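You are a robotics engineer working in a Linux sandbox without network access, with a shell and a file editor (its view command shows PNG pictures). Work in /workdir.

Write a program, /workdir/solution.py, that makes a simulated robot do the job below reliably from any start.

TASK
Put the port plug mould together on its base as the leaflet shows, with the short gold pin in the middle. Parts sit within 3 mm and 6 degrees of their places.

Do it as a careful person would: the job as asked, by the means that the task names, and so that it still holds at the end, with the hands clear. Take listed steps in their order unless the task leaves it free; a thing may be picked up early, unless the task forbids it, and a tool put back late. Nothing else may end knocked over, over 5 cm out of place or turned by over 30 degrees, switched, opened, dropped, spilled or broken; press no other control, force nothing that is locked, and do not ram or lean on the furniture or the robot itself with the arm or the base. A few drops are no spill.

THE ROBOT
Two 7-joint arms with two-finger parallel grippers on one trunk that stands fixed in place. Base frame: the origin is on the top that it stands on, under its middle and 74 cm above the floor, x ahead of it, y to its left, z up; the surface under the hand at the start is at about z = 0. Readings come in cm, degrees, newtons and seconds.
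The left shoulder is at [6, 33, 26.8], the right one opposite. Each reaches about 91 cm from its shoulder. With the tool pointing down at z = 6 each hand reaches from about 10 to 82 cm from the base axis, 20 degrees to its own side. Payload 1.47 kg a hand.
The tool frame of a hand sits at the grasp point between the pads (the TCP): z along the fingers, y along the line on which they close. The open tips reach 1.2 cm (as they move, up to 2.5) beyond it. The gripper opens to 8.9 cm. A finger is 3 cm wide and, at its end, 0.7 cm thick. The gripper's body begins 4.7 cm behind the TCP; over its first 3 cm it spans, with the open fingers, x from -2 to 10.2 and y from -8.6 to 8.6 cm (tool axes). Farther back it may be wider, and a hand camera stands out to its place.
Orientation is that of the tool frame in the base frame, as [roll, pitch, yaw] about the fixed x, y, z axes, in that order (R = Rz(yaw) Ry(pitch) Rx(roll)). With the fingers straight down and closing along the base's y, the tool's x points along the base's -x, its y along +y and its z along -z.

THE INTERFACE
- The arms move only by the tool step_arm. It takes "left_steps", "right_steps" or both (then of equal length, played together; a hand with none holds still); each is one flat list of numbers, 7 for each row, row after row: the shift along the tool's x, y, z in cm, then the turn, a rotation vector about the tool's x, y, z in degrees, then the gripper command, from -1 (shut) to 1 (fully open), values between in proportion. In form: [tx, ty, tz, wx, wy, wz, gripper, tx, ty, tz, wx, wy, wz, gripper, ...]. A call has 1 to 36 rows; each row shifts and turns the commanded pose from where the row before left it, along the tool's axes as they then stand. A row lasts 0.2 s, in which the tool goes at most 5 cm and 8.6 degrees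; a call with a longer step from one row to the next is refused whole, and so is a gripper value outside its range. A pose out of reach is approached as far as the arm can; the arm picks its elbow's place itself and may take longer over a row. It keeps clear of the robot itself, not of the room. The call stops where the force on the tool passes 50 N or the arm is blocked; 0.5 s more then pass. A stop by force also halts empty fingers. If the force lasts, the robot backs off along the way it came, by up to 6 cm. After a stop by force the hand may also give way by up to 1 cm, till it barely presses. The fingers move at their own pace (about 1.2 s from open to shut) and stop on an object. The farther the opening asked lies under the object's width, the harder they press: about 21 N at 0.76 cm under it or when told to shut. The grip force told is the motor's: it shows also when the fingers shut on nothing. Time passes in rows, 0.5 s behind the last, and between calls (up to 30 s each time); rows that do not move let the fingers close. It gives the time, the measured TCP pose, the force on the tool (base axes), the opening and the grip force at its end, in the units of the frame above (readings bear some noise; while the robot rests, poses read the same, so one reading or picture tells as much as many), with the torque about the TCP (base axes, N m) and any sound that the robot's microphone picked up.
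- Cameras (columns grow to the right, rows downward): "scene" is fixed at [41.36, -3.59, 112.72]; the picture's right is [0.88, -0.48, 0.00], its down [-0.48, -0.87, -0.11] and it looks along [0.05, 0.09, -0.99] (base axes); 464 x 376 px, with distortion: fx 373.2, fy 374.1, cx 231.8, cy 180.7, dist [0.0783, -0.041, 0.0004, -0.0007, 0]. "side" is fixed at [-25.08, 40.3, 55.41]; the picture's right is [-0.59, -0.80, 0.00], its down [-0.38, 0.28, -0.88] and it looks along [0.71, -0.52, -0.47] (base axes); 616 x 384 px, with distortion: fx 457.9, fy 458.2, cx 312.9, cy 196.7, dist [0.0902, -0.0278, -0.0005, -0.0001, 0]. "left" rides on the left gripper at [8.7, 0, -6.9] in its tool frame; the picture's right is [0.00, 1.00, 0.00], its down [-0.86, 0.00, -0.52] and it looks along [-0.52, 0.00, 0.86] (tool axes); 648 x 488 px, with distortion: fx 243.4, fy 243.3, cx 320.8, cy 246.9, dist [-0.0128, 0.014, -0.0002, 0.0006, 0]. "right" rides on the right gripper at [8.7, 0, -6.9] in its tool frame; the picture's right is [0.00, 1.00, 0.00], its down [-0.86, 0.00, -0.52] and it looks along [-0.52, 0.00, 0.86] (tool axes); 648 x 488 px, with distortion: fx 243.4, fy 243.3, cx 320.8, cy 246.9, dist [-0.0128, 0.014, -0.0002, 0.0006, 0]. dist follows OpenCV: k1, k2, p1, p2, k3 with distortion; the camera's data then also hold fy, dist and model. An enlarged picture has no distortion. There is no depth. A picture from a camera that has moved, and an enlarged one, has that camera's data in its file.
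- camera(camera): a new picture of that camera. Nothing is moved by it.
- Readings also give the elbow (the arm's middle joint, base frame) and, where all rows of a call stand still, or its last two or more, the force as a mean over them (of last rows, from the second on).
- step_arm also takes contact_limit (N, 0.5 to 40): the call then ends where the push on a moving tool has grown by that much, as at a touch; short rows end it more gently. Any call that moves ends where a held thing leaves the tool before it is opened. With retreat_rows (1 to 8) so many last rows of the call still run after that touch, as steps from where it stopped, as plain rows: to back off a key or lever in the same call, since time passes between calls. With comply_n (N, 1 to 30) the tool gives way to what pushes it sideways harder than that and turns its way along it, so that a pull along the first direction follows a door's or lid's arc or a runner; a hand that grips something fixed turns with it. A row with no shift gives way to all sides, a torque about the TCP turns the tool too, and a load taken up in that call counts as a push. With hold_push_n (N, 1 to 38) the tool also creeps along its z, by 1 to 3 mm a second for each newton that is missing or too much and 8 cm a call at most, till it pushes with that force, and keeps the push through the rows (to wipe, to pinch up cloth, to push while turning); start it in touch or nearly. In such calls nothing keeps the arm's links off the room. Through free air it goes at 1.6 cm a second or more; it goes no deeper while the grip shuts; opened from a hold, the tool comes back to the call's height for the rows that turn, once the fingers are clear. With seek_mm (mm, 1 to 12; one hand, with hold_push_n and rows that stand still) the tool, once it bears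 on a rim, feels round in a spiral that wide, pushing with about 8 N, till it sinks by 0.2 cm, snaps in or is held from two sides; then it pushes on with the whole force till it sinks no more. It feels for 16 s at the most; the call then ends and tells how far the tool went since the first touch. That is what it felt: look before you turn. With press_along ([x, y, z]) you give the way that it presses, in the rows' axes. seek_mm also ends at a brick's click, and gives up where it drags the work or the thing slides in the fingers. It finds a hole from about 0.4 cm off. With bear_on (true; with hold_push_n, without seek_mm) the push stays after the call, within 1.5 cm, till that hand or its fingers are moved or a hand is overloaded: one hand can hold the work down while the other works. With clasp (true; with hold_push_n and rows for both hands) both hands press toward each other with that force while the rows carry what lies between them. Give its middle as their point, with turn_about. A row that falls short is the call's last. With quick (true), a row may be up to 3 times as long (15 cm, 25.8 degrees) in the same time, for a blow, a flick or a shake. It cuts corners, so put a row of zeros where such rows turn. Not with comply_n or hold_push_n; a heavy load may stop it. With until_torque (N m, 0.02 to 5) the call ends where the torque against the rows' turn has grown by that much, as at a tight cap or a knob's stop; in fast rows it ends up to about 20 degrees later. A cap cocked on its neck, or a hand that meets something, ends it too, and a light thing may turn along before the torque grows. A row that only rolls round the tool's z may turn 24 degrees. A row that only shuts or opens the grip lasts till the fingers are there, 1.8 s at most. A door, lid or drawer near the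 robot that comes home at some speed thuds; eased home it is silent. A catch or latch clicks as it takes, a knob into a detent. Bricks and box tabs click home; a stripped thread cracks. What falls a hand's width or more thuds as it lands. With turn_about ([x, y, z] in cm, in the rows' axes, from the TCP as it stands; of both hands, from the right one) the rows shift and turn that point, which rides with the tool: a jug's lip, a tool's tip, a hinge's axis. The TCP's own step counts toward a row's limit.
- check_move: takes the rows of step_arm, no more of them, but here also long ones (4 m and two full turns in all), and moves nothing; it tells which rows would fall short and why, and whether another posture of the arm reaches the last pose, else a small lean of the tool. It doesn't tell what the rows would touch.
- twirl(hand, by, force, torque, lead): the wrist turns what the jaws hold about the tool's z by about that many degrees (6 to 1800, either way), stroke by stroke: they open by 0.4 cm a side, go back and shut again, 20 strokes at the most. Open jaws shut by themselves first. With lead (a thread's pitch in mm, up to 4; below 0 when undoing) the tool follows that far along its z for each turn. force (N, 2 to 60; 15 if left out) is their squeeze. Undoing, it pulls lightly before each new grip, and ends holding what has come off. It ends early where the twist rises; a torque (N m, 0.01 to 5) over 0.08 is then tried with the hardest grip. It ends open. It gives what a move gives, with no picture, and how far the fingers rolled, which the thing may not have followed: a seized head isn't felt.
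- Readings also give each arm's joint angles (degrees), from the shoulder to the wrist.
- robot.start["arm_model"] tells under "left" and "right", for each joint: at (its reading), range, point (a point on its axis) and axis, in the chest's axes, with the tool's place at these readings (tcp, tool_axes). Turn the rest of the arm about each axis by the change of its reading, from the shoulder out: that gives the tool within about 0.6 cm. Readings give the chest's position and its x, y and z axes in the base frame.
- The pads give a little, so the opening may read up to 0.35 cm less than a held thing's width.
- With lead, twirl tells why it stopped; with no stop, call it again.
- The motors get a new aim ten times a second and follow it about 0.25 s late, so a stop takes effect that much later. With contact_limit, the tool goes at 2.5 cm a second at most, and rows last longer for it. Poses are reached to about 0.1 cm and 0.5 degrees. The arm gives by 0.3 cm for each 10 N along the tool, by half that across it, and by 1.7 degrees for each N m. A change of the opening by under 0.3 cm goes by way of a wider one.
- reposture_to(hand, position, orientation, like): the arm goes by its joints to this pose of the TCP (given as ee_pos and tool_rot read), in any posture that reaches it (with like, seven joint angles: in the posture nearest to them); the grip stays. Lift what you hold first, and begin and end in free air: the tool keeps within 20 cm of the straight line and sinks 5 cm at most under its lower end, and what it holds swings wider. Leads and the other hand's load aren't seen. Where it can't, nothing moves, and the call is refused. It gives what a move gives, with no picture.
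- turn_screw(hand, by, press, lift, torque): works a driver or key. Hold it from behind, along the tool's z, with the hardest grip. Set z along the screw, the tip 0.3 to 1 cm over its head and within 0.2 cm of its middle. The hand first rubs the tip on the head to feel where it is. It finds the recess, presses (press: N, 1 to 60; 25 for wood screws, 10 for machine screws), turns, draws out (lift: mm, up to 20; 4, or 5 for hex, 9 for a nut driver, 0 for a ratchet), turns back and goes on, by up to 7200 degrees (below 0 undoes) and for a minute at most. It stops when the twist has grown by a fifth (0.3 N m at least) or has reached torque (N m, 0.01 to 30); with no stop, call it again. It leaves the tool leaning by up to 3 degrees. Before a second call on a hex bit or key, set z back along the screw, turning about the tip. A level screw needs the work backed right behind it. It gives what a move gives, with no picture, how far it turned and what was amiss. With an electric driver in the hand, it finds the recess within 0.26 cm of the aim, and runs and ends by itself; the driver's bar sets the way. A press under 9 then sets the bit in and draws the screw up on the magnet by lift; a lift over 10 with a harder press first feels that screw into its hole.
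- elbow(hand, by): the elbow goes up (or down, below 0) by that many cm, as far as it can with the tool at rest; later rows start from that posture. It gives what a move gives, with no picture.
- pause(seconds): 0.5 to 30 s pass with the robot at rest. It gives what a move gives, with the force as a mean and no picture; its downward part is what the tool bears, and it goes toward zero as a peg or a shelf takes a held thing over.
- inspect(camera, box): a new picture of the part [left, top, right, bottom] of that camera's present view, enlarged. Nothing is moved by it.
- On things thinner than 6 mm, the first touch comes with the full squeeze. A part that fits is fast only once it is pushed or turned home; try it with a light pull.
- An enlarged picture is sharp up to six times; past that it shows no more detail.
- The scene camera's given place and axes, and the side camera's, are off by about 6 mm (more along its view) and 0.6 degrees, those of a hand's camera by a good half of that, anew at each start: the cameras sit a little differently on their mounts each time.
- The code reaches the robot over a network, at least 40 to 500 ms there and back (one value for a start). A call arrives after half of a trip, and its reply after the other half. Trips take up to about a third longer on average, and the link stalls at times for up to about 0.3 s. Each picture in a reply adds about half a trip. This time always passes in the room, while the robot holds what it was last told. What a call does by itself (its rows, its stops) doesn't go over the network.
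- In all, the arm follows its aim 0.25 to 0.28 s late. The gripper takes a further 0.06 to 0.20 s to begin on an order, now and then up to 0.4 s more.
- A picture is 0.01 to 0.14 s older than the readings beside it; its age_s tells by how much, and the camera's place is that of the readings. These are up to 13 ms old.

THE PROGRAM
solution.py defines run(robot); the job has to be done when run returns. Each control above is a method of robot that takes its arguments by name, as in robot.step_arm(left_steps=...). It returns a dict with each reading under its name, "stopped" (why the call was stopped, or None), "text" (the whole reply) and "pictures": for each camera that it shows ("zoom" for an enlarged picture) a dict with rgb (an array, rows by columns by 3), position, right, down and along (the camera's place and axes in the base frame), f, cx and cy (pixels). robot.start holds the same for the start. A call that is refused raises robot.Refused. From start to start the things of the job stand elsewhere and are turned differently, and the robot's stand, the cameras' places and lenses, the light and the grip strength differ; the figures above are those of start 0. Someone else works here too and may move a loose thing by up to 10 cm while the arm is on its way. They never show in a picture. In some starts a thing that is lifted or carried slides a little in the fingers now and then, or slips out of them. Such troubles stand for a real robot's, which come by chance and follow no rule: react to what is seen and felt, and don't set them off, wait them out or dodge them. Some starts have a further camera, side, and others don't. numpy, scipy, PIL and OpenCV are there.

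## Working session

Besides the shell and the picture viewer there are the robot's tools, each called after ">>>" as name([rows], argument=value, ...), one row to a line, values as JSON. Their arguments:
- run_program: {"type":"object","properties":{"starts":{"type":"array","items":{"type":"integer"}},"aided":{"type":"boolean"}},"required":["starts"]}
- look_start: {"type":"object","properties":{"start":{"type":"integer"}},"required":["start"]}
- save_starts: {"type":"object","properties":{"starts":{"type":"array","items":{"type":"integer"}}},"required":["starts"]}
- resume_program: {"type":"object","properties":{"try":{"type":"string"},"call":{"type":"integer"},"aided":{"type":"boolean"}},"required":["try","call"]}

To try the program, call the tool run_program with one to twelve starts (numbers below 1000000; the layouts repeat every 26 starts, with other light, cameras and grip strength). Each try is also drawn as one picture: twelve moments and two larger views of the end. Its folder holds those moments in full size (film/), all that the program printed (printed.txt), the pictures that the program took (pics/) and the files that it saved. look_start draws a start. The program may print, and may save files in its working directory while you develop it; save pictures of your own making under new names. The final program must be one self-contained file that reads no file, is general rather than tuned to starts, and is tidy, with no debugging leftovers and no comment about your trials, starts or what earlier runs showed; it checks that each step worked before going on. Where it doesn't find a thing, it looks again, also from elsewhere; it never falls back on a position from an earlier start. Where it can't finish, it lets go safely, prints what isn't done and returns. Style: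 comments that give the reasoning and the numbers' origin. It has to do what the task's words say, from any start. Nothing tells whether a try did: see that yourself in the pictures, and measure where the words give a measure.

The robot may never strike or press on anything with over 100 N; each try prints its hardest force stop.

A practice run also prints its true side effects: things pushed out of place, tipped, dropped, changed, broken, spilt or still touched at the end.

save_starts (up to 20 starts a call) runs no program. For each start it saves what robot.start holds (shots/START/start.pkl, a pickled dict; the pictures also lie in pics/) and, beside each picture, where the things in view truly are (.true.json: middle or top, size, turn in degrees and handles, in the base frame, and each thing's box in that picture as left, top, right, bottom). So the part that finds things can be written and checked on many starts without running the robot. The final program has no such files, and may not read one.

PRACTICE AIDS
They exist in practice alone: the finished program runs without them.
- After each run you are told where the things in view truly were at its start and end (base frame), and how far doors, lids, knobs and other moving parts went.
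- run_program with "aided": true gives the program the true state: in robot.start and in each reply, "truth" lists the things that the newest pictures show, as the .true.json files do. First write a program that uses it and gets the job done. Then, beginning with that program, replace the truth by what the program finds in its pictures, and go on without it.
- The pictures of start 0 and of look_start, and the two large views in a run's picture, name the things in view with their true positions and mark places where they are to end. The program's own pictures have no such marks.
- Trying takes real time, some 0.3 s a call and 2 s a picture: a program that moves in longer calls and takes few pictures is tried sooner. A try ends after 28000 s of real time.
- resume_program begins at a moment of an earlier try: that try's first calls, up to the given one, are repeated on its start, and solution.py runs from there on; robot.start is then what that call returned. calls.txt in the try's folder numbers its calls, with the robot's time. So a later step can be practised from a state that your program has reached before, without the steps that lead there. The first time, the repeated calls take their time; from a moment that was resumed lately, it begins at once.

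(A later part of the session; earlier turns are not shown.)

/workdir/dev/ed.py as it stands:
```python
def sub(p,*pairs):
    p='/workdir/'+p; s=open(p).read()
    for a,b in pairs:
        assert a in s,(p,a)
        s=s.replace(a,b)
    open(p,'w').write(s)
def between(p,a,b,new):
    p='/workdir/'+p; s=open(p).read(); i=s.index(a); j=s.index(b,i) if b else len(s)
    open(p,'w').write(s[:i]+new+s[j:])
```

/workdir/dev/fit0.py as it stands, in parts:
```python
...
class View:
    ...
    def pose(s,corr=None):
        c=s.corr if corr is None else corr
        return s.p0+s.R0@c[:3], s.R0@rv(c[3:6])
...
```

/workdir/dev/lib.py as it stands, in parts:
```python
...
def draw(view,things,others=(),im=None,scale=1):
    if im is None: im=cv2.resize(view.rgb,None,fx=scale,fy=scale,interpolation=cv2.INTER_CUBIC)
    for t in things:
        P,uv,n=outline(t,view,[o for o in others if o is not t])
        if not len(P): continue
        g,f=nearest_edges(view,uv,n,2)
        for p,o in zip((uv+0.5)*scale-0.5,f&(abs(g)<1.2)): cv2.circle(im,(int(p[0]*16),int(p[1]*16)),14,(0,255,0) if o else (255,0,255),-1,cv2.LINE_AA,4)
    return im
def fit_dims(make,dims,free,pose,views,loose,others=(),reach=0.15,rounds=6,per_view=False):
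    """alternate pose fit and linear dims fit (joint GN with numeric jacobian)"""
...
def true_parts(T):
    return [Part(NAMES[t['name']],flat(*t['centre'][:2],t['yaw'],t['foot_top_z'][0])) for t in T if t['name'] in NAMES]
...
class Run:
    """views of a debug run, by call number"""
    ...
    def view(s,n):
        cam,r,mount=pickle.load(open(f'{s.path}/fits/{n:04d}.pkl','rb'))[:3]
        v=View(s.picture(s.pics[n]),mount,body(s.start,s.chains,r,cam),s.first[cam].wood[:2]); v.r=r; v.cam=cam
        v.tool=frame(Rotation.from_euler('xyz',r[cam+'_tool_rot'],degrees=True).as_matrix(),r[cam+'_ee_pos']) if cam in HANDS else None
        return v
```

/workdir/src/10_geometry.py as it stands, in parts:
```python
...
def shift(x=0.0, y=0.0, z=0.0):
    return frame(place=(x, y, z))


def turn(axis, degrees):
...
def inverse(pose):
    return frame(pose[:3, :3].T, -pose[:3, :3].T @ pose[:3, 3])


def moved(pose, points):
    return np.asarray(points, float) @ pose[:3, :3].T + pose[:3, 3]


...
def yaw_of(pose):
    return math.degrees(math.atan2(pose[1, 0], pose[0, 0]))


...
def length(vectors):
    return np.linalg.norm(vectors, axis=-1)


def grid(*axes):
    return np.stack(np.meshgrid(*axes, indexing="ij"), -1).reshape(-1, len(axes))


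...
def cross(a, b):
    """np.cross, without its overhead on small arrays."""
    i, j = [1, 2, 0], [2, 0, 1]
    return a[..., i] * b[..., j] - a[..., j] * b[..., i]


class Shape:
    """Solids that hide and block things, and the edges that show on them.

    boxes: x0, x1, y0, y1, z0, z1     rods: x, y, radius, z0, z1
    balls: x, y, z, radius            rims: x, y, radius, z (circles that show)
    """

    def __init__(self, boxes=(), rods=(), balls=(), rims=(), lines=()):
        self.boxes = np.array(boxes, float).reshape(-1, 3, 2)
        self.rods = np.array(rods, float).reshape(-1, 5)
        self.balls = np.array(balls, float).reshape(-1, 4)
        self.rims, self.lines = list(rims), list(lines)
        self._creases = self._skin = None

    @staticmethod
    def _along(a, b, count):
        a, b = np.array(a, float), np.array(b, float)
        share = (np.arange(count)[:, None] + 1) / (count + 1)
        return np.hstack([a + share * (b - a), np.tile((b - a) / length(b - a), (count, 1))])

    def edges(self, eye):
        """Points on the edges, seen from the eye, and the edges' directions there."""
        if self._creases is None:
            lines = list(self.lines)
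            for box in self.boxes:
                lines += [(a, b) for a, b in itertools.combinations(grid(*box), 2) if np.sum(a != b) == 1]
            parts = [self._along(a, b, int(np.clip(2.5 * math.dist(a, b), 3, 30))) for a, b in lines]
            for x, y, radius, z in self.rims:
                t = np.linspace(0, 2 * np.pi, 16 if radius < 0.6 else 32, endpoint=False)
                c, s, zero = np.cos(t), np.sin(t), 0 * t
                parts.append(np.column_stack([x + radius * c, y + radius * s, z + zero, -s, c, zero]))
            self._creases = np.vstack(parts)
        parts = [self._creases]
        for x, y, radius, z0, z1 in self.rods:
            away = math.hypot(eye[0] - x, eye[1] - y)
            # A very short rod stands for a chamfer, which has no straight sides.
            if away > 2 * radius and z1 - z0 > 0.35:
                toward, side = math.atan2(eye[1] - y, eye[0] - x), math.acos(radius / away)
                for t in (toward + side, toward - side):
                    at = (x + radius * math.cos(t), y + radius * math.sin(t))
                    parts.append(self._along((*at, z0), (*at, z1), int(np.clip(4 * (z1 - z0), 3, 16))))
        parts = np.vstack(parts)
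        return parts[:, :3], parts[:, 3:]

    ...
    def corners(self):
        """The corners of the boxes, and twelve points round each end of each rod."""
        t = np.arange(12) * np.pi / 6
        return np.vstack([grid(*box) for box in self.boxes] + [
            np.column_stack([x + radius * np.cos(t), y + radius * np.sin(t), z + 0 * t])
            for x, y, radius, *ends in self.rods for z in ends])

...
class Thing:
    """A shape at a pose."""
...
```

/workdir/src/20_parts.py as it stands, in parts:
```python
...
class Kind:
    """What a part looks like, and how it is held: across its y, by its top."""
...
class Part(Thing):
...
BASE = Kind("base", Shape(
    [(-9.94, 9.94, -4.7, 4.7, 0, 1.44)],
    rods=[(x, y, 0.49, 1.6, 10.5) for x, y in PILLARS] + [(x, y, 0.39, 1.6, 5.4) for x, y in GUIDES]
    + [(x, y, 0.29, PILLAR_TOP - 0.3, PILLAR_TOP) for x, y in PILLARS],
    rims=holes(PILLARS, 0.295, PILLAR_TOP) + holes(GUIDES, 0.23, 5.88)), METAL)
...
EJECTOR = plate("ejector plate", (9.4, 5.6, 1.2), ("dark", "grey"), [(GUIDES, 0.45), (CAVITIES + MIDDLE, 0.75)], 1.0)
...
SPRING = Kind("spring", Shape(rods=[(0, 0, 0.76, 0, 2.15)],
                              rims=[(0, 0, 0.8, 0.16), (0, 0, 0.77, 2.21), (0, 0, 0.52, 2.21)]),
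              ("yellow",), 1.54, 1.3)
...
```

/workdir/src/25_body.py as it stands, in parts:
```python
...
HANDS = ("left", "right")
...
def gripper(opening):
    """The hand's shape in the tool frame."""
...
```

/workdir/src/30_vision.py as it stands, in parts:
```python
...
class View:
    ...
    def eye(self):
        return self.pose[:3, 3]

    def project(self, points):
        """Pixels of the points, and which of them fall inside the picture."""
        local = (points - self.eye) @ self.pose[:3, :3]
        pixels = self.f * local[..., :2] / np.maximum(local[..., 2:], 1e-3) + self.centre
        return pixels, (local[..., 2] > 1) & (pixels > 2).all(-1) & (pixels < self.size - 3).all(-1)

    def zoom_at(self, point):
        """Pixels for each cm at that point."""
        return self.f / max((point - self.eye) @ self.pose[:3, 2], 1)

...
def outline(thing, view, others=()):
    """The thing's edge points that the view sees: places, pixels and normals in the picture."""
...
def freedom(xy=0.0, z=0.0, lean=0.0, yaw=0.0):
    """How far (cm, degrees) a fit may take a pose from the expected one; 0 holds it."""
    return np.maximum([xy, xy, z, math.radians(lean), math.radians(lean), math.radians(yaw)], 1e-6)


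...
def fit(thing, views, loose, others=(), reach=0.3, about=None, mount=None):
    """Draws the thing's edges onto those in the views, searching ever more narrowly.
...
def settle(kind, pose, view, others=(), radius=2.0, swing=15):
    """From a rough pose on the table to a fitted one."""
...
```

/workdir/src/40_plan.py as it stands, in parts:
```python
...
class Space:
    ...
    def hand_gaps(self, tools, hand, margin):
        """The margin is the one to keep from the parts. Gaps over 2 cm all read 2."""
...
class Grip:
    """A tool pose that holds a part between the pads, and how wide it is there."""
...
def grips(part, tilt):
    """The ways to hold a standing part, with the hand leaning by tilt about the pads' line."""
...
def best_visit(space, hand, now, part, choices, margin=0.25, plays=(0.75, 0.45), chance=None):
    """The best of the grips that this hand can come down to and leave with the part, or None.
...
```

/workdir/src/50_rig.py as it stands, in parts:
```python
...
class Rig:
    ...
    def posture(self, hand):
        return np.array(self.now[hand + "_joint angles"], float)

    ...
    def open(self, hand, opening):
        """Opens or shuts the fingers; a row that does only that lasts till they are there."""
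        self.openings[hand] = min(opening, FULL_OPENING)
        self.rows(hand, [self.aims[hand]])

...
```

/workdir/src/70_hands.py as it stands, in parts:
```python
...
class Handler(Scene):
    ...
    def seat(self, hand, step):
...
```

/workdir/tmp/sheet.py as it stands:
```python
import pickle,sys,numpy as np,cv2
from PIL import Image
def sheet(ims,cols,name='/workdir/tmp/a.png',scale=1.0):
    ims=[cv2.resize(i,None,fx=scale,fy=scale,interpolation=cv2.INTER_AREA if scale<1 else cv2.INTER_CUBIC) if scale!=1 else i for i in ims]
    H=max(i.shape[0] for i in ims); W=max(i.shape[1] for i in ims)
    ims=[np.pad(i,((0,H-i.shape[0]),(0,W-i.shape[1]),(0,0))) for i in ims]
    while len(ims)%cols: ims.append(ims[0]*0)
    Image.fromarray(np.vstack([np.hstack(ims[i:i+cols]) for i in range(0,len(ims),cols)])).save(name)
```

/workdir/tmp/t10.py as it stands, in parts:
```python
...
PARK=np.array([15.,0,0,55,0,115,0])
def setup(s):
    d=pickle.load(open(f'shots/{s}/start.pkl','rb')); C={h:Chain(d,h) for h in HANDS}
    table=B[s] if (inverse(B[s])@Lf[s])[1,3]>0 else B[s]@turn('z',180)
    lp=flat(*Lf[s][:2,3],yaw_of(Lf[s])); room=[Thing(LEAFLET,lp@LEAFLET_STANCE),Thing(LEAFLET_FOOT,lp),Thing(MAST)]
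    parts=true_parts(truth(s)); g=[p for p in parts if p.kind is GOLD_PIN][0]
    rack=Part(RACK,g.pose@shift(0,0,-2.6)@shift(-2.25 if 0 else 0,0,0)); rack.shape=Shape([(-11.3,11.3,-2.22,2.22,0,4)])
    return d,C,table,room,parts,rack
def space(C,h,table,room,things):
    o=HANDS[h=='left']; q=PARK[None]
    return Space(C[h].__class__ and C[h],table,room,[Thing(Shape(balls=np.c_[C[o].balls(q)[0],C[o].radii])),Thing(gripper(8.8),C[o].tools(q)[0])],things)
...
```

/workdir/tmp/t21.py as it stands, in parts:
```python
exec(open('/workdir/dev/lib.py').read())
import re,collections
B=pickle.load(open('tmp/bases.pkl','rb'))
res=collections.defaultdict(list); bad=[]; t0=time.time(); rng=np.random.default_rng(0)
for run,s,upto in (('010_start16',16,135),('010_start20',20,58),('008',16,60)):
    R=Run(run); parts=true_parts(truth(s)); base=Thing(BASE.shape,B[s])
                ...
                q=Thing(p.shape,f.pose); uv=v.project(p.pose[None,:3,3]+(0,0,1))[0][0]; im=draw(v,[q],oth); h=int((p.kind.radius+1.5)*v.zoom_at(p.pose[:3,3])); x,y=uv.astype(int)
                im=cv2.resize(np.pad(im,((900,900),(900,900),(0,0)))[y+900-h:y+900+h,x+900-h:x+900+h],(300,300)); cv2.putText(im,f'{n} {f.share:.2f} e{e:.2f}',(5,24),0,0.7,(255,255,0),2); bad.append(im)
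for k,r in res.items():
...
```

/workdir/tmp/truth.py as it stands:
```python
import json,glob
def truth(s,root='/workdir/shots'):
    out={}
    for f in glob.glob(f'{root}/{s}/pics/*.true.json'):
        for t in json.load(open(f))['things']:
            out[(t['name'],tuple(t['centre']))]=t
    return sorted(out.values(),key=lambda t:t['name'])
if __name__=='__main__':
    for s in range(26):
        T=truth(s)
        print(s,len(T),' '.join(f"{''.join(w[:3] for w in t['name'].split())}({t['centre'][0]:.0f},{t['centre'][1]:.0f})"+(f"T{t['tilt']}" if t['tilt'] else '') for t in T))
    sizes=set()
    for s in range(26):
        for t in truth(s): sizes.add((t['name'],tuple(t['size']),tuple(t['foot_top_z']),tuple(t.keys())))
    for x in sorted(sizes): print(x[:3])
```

```bash
cd /workdir && export OMP_NUM_THREADS=1 && sed -i 's/v.r=r; v.cam=cam$/v.r=r; v.cam=cam; v.mount=mount/' dev/lib.py && python3 tmp/t21.py
```

```text
core plate 7 err [0.23 0.24 0.25] share [0.98 0.98 0.98]
core insert 57 err [0.2  0.28 0.36] share [0.52 0.8  0.85]
locating ring 20 err [0.47 0.53 0.63] share [0.21 0.65 0.69]
spring 42 err [0.2  0.31 1.53] share [0.13 0.62 0.71]
cavity plate 3 err [0.18 0.2  0.2 ] share [0.98 0.98 1.  ]
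cover plate 3 err [0.18 0.18 0.18] share [0.98 0.98 0.98]
ejector plate 12 err [0.09 0.22 0.23] share [0.87 0.89 0.95]
sprue bush 6 err [0.17 0.18 0.18] share [0.77 0.77 0.79]
spacer block 19 err [0.17 0.27 0.3 ] share [0.72 0.73 0.87]
retainer plate 2 err [0.04 0.05 0.05] share [0.96 0.96 0.96]
10 11.220066785812378
```

View /workdir/tmp/a.png

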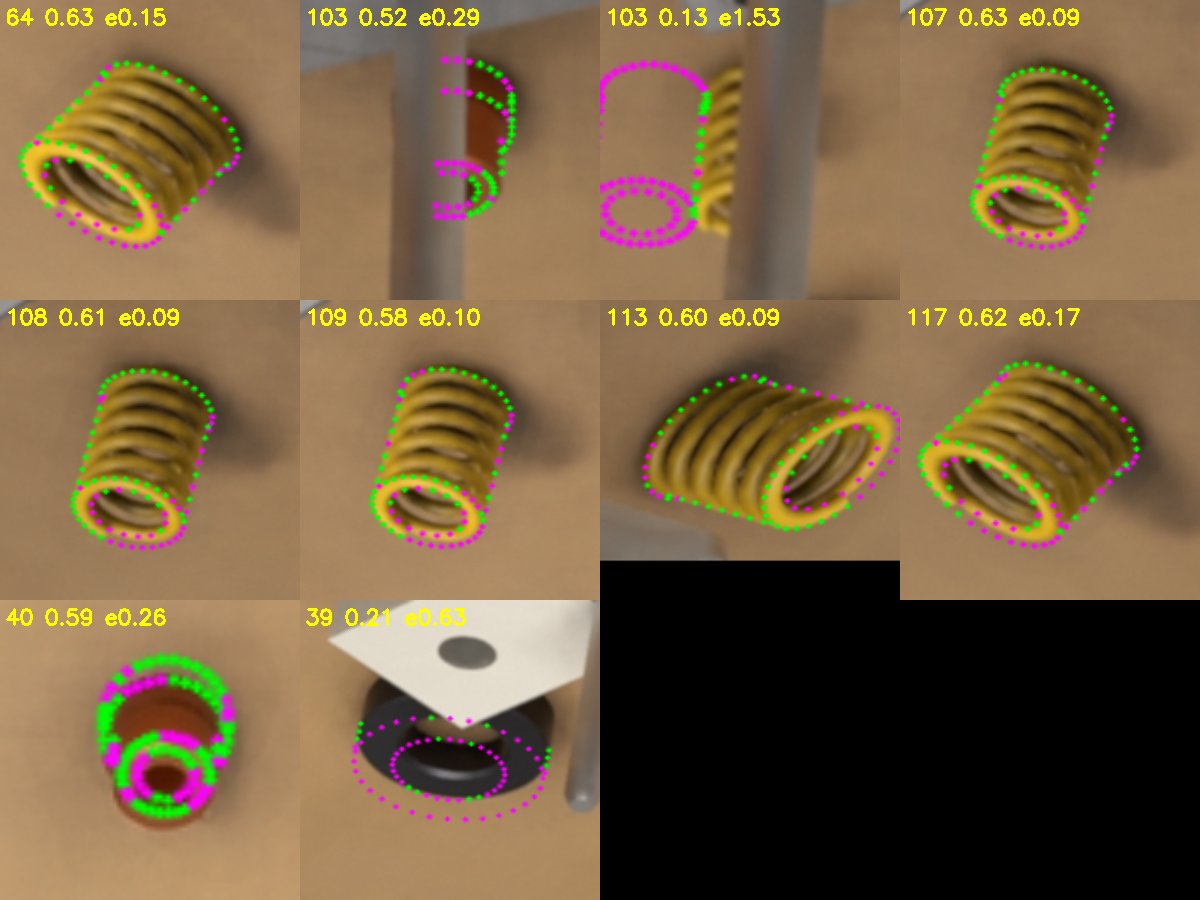

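```bash
cd /workdir && export OMP_NUM_THREADS=1 && cat > tmp/t22.py <<'EOF'
exec(open('/workdir/dev/lib.py').read())
B=pickle.load(open('tmp/bases.pkl','rb'))
kind=eval(sys.argv[1]); ims=[]
for run,s,upto in (('010_start16',16,135),('010_start20',20,58),('008',16,60)):
    R=Run(run); parts=true_parts(truth(s)); base=Thing(BASE.shape,B[s])
    for n in sorted(R.pics):
        if n>upto: break
        v=R.view(n)
        if v.f<300 or not v.mount[:3,3].any(): continue
        for p in parts:
            if p.kind is not kind: continue
            oth=[q for q in parts if q is not p]+[base]
            if not v.project(moved(p.pose,p.shape.corners()))[1].all() or len(outline(p,v,oth)[0])<40: continue
            f=settle(p.kind,p.pose,v,oth)
            e=(f.pose[:3,3]-p.pose[:3,3]); print(run,n,p.pose[:2,3],e,round(f.share,2),v.eye)
            q=Thing(p.shape,f.pose); uv=v.project(p.pose[None,:3,3]+(0,0,p.kind.height/2))[0][0]; im=draw(v,[q],oth); h=int((p.kind.radius+1.)*v.zoom_at(p.pose[:3,3])); x,y=uv.astype(int)
            im=cv2.resize(np.pad(im,((900,900),(900,900),(0,0)))[y+900-h:y+900+h,x+900-h:x+900+h],(400,400)); cv2.putText(im,f'{n} {f.share:.2f}',(5,24),0,0.7,(255,255,0),2); ims.append(im)
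sheet(ims[::max(1,len(ims)//6)][:6],3)
EOF
python3 tmp/t22.py RING
```

```text
010_start16 18 [ 20.4 -13.4] [ 0.281  0.375 -0.017] 0.71 [40.754 42.663 37.039]
010_start16 32 [ 20.4 -13.4] [ 0.281  0.405 -0.009] 0.68 [40.754 42.663 37.039]
010_start16 33 [ 20.4 -13.4] [ 0.278  0.399 -0.018] 0.68 [40.754 42.663 37.039]
010_start16 34 [ 20.4 -13.4] [ 0.286  0.41  -0.009] 0.71 [40.754 42.663 37.039]
010_start16 36 [ 20.4 -13.4] [0.297 0.455 0.007] 0.67 [40.754 42.663 37.039]
010_start16 37 [ 20.4 -13.4] [ 0.285  0.411 -0.017] 0.69 [40.754 42.663 37.039]
010_start16 38 [ 20.4 -13.4] [ 0.284  0.386 -0.017] 0.69 [40.754 42.663 37.039]
010_start16 39 [ 20.4 -13.4] [ 0.282  0.42  -0.009] 0.64 [40.754 42.663 37.039]
010_start16 47 [ 20.4 -13.4] [0.173 0.182 0.001] 0.74 [37.749 14.101 37.04 ]
010_start16 104 [ 20.4 -13.4] [0.427 0.274 0.008] 0.76 [67.146 24.527 36.969]
010_start20 31 [18.1 21.9] [ 0.037 -0.055 -0.005] 0.9 [41.172 41.653 35.936]
010_start20 37 [18.1 21.9] [ 0.036 -0.054 -0.006] 0.88 [41.172 41.653 35.936]
008 18 [ 20.4 -13.4] [ 0.17   0.392 -0.019] 0.68 [40.804 42.709 36.932]
008 36 [ 20.4 -13.4] [0.196 0.46  0.005] 0.67 [40.804 42.709 36.942]
008 38 [ 20.4 -13.4] [ 0.164  0.374 -0.019] 0.68 [40.804 42.709 36.942]
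008 39 [ 20.4 -13.4] [0.197 0.464 0.005] 0.65 [40.804 42.709 36.942]
008 40 [ 20.4 -13.4] [0.192 0.446 0.005] 0.69 [40.804 42.709 36.942]
008 41 [ 20.4 -13.4] [ 0.166  0.37  -0.019] 0.67 [40.804 42.709 36.942]
008 53 [ 20.4 -13.4] [0.119 0.178 0.001] 0.76 [37.794 14.132 36.902]
008 55 [ 20.4 -13.4] [0.116 0.174 0.001] 0.78 [37.794 14.132 36.902]
```

View /workdir/tmp/a.png

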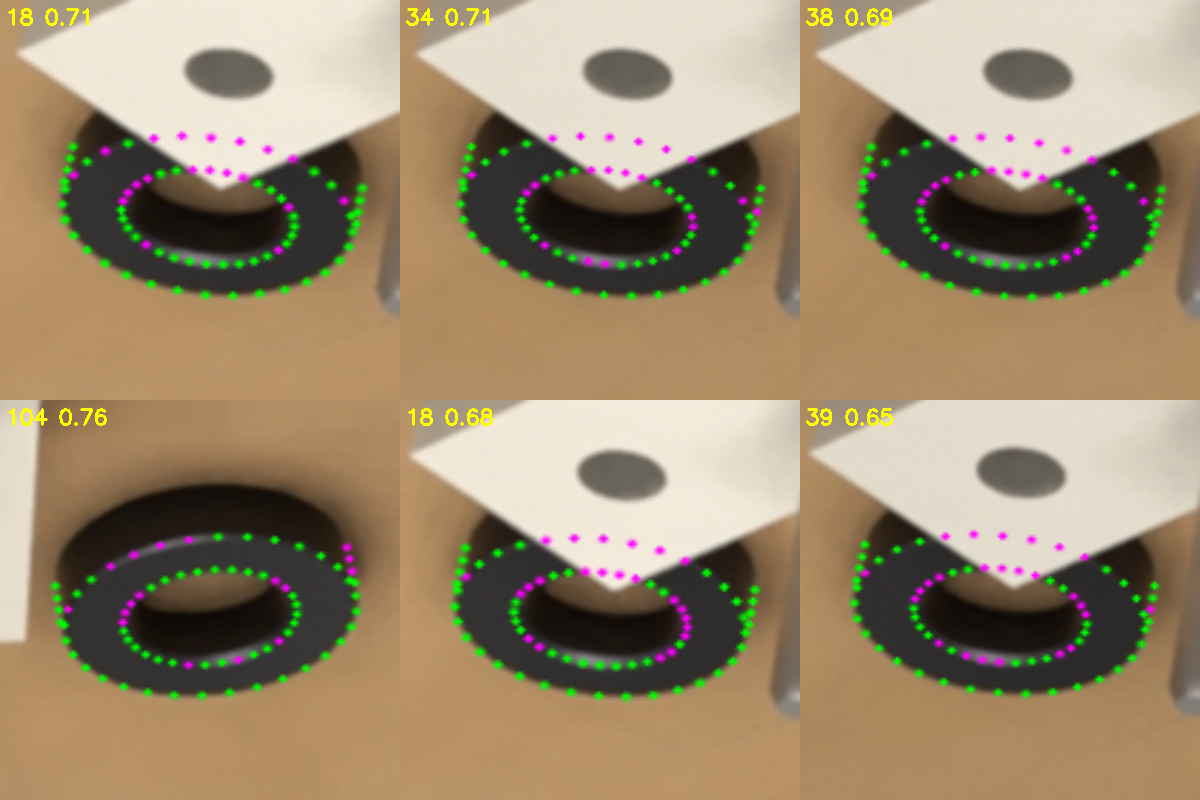

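```bash
cd /workdir && export OMP_NUM_THREADS=1 && python3 - <<'EOF'
exec(open('dev/ed.py').read())
sub('src/10_geometry.py',("""    balls: x, y, z, radius            rims: x, y, radius, z (circles that show)
""","""    balls: x, y, z, radius            rims: x, y, radius, z (circles that show)
    hoops: radius, z, the wire's radius (rings of round wire about the z axis, which show but hide nothing)
"""),("rims=(), lines=()):","rims=(), hoops=()):"),
("self.rims, self.lines = list(rims), list(lines)","self.rims, self.hoops = list(rims), list(hoops)"),
("""            lines = list(self.lines)
            for box in self.boxes:
                lines += [(a, b) for a, b in itertools.combinations(grid(*box), 2) if np.sum(a != b) == 1]
            parts = [self._along(a, b, int(np.clip(2.5 * math.dist(a, b), 3, 30))) for a, b in lines]
            for x, y, radius, z in self.rims:
                t = np.linspace(0, 2 * np.pi, 16 if radius < 0.6 else 32, endpoint=False)
                c, s, zero = np.cos(t), np.sin(t), 0 * t
                parts.append(np.column_stack([x + radius * c, y + radius * s, z + zero, -s, c, zero]))
            self._creases = np.vstack(parts)
        parts = [self._creases]
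""","""            lines = [(a, b) for box in self.boxes for a, b in itertools.combinations(grid(*box), 2) if np.sum(a != b) == 1]
            self._creases = [self._along(a, b, int(np.clip(2.5 * math.dist(a, b), 3, 30))) for a, b in lines]
            self._creases += [self._round(*rim) for rim in self.rims]
        parts = list(self._creases)
        for radius, z, wire in self.hoops:
            core = self._round(0, 0, radius, z)
            aside = cross(core[:, 3:], eye - core[:, :3])
            aside = np.hstack([wire * aside / length(aside)[:, None], 0 * aside])
            parts += [core + aside, core - aside]
"""),
("""    def edges(self, eye):""","""    @staticmethod
    def _round(x, y, radius, z):
        t = np.linspace(0, 2 * np.pi, 16 if radius < 0.6 else 32, endpoint=False)
        c, s, zero = np.cos(t), np.sin(t), 0 * t
        return np.column_stack([x + radius * c, y + radius * s, z + zero, -s, c, zero])

    def edges(self, eye):"""))
EOF
grep -n "lines=" -r src dev/*.py | head
cat > tmp/t23.py <<'EOF'
exec(open('/workdir/dev/lib.py').read())
print([t for t in truth(16) if 'spring' in t['name']][0])
B=pickle.load(open('tmp/bases.pkl','rb'))
def spring(R,z,w,z0,r): return Shape(rods=[(0,0,r,0,1.85)],hoops=[(R,z,w),(R,z0,w)])
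views=[];
for run,s,upto in (('010_start16',16,135),('010_start20',20,58),('008',16,60)):
    R=Run(run); parts=true_parts(truth(s)); base=Thing(BASE.shape,B[s])
    for p in parts:
      if p.kind is not SPRING: continue
      for n in sorted(R.pics):
        if n>upto: break
        v=R.view(n)
        if v.f<300 or not v.mount[:3,3].any(): continue
        oth=[q for q in parts if q is not p]+[base]
        if not v.project(moved(p.pose,p.shape.corners()))[1].all() or len(outline(p,v,oth)[0])<75 or v.zoom_at(p.pose[:3,3])<30: continue
        f=settle(p.kind,p.pose,v,oth)
        # express the view relative to this spring
        v.pose=inverse(f.pose)@v.pose; v.blockers=[]; views.append(v)
print(len(views))
d,poses=fit_dims(spring,dict(R=.65,z=2.1,w=.12,z0=.14,r=.75),['R','z','w','z0','r'],np.eye(4),views,freedom(xy=.3),reach=0.1,per_view=True)
ims=[]
for v,p in zip(views,poses):
    q=Thing(spring(**d),p); f=fit(q,[v],freedom(xy=.5)); q.pose=f.pose; uv=v.project(np.array([[0,0,1.1]]))[0][0]; im=draw(v,[q]); h=int(1.8*v.zoom_at(p[:3,3])); x,y=uv.astype(int)
    im=cv2.resize(np.pad(im,((900,900),(900,900),(0,0)))[y+900-h:y+900+h,x+900-h:x+900+h],(300,300)); cv2.putText(im,f'{f.share:.2f}',(5,24),0,0.7,(255,255,0),2); ims.append(im)
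sheet(ims[:12],4)
EOF
python3 tmp/t23.py
```

```text
{'name': 'return spring', 'centre': [28.4, -15.2, 1.2], 'size': [1.6, 1.5, 2.3], 'yaw': 122.0, 'tilt': 0, 'foot_top_z': [0.0, 2.3]}
16
spring {'R': 0.658, 'z': 1.903, 'w': 0.112, 'z0': 0.081, 'r': 0.754} mad 0.44 at [-0.155  0.19  -0.   ] -0.0
```

View /workdir/tmp/a.png

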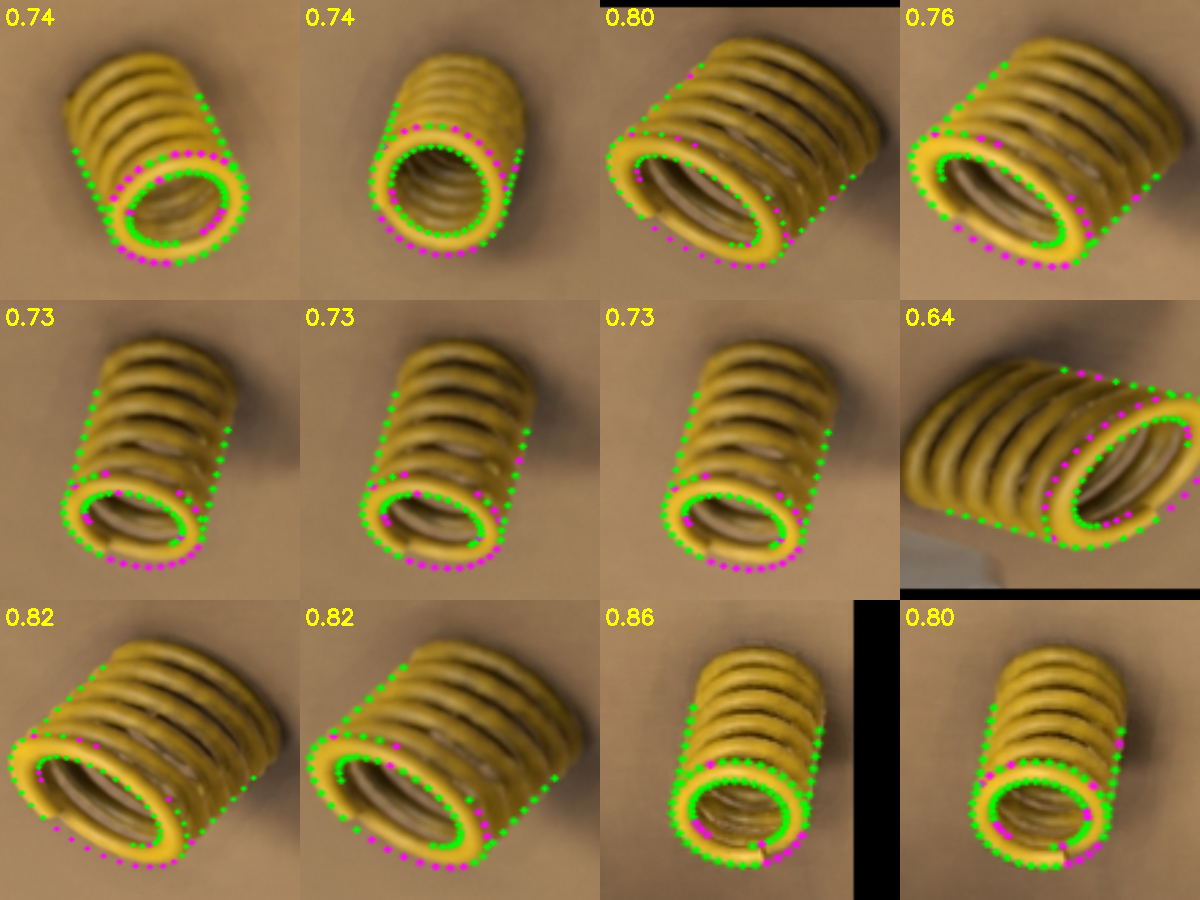

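```bash
cd /workdir && export OMP_NUM_THREADS=1 && python3 - <<'EOF'
exec(open('dev/ed.py').read())
between('src/20_parts.py','SPRING = Kind(','SPACER = ','''SPRING = Kind("spring", Shape(rods=[(0, 0, 0.755, 0, 2.02)], rims=[(0, 0, 0.8, 0.16)], hoops=[(0.655, 2.1, 0.115)]),
              ("yellow",), 1.54, 1.15)
''')
EOF
python3 tmp/t21.py
cat > tmp/t24.py <<'EOF'
exec(open('/workdir/tmp/t10.py').read().split("if __name__")[0])
d,C,table,room,parts,rack=setup(20)
part=[p for p in parts if p.kind is EJECTOR][0]; parts.remove(part)
things=parts+[rack,Thing(BASE.shape,table)]
print(table[:3,3],yaw_of(table),part.pose[:3,3],yaw_of(part.pose))
for h in HANDS:
  S=space(C,h,table,room,things)
  for tilt in (0,15,-15,30,-30,45):
    v=best_visit(S,h,PARK,part,grips(part,tilt))
    w=None
    if v:
        hold=inverse(v.grip.tool)@part.pose; seat=table@shift(0,0,1.6)
        ch=[Grip(seat@turn('z',y)@inverse(hold),5.6) for y in (0,180)]
        w=best_visit(S,h,PARK,Part(EJECTOR,seat),ch,margin=0.05,plays=(0.4,))
        print('   gaps',S.hand_gaps(np.array([g.tool for g in ch]),gripper(6.4),0.05))
    print(h,tilt,v and (v.cost,v.posture.round()),w and w.cost)
EOF
python3 tmp/t24.py
```

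```text
core plate 7 err [0.23 0.24 0.25] share [0.98 0.98 0.98]
core insert 57 err [0.2  0.28 0.36] share [0.52 0.8  0.85]
locating ring 20 err [0.47 0.53 0.63] share [0.21 0.65 0.69]
spring 42 err [0.13 0.22 1.61] share [0.11 0.64 0.71]
cavity plate 3 err [0.18 0.2  0.2 ] share [0.98 0.98 1.  ]
cover plate 3 err [0.18 0.18 0.18] share [0.98 0.98 0.98]
ejector plate 12 err [0.09 0.22 0.23] share [0.87 0.89 0.95]
sprue bush 6 err [0.17 0.18 0.18] share [0.77 0.77 0.79]
spacer block 19 err [0.17 0.27 0.3 ] share [0.72 0.73 0.87]
retainer plate 2 err [0.04 0.05 0.05] share [0.96 0.96 0.96]
8 11.328730344772339
[35.055 14.334 -0.   ] -135.2578530689953 [61.5 46.6  0. ] 14.999999999999998
   gaps [0.475 0.475]
left 0 (np.float64(0.8840959080296519), array([-14.,  22.,   0.,  98.,  -0.,  60.,   1.])) 2.3728482345455344
   gaps [-0.128 -0.128]
left 15 (np.float64(1.00923913150982), array([-14.,  13.,   0., 116.,  -1.,  37.,   2.])) None
   gaps [0.223 0.223]
left -15 (np.float64(0.7765285051206057), array([-14.,  36.,  -0.,  74.,   0.,  85.,   1.])) 2.7024559277538525
   gaps [-1.135 -1.135]
left 30 (np.float64(3.504349907050592), array([ 56.,  25., -70., 125.,  55.,  23., -38.])) None
   gaps [-1.135 -1.135]
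left -30 (np.float64(3.0167980526201053), array([  19.,   32.,  -49.,   95., -136.,  -38.,  -34.])) None
   gaps [-1.409 -1.409]
left 45 (np.float64(1.2877265319975486), array([ -9.,   9.,  -3., 140.,   7., -14.,  -4.])) None
right 0 None None
right 15 None None
right -15 None None
right 30 None None
right -30 None None
right 45 None None
```

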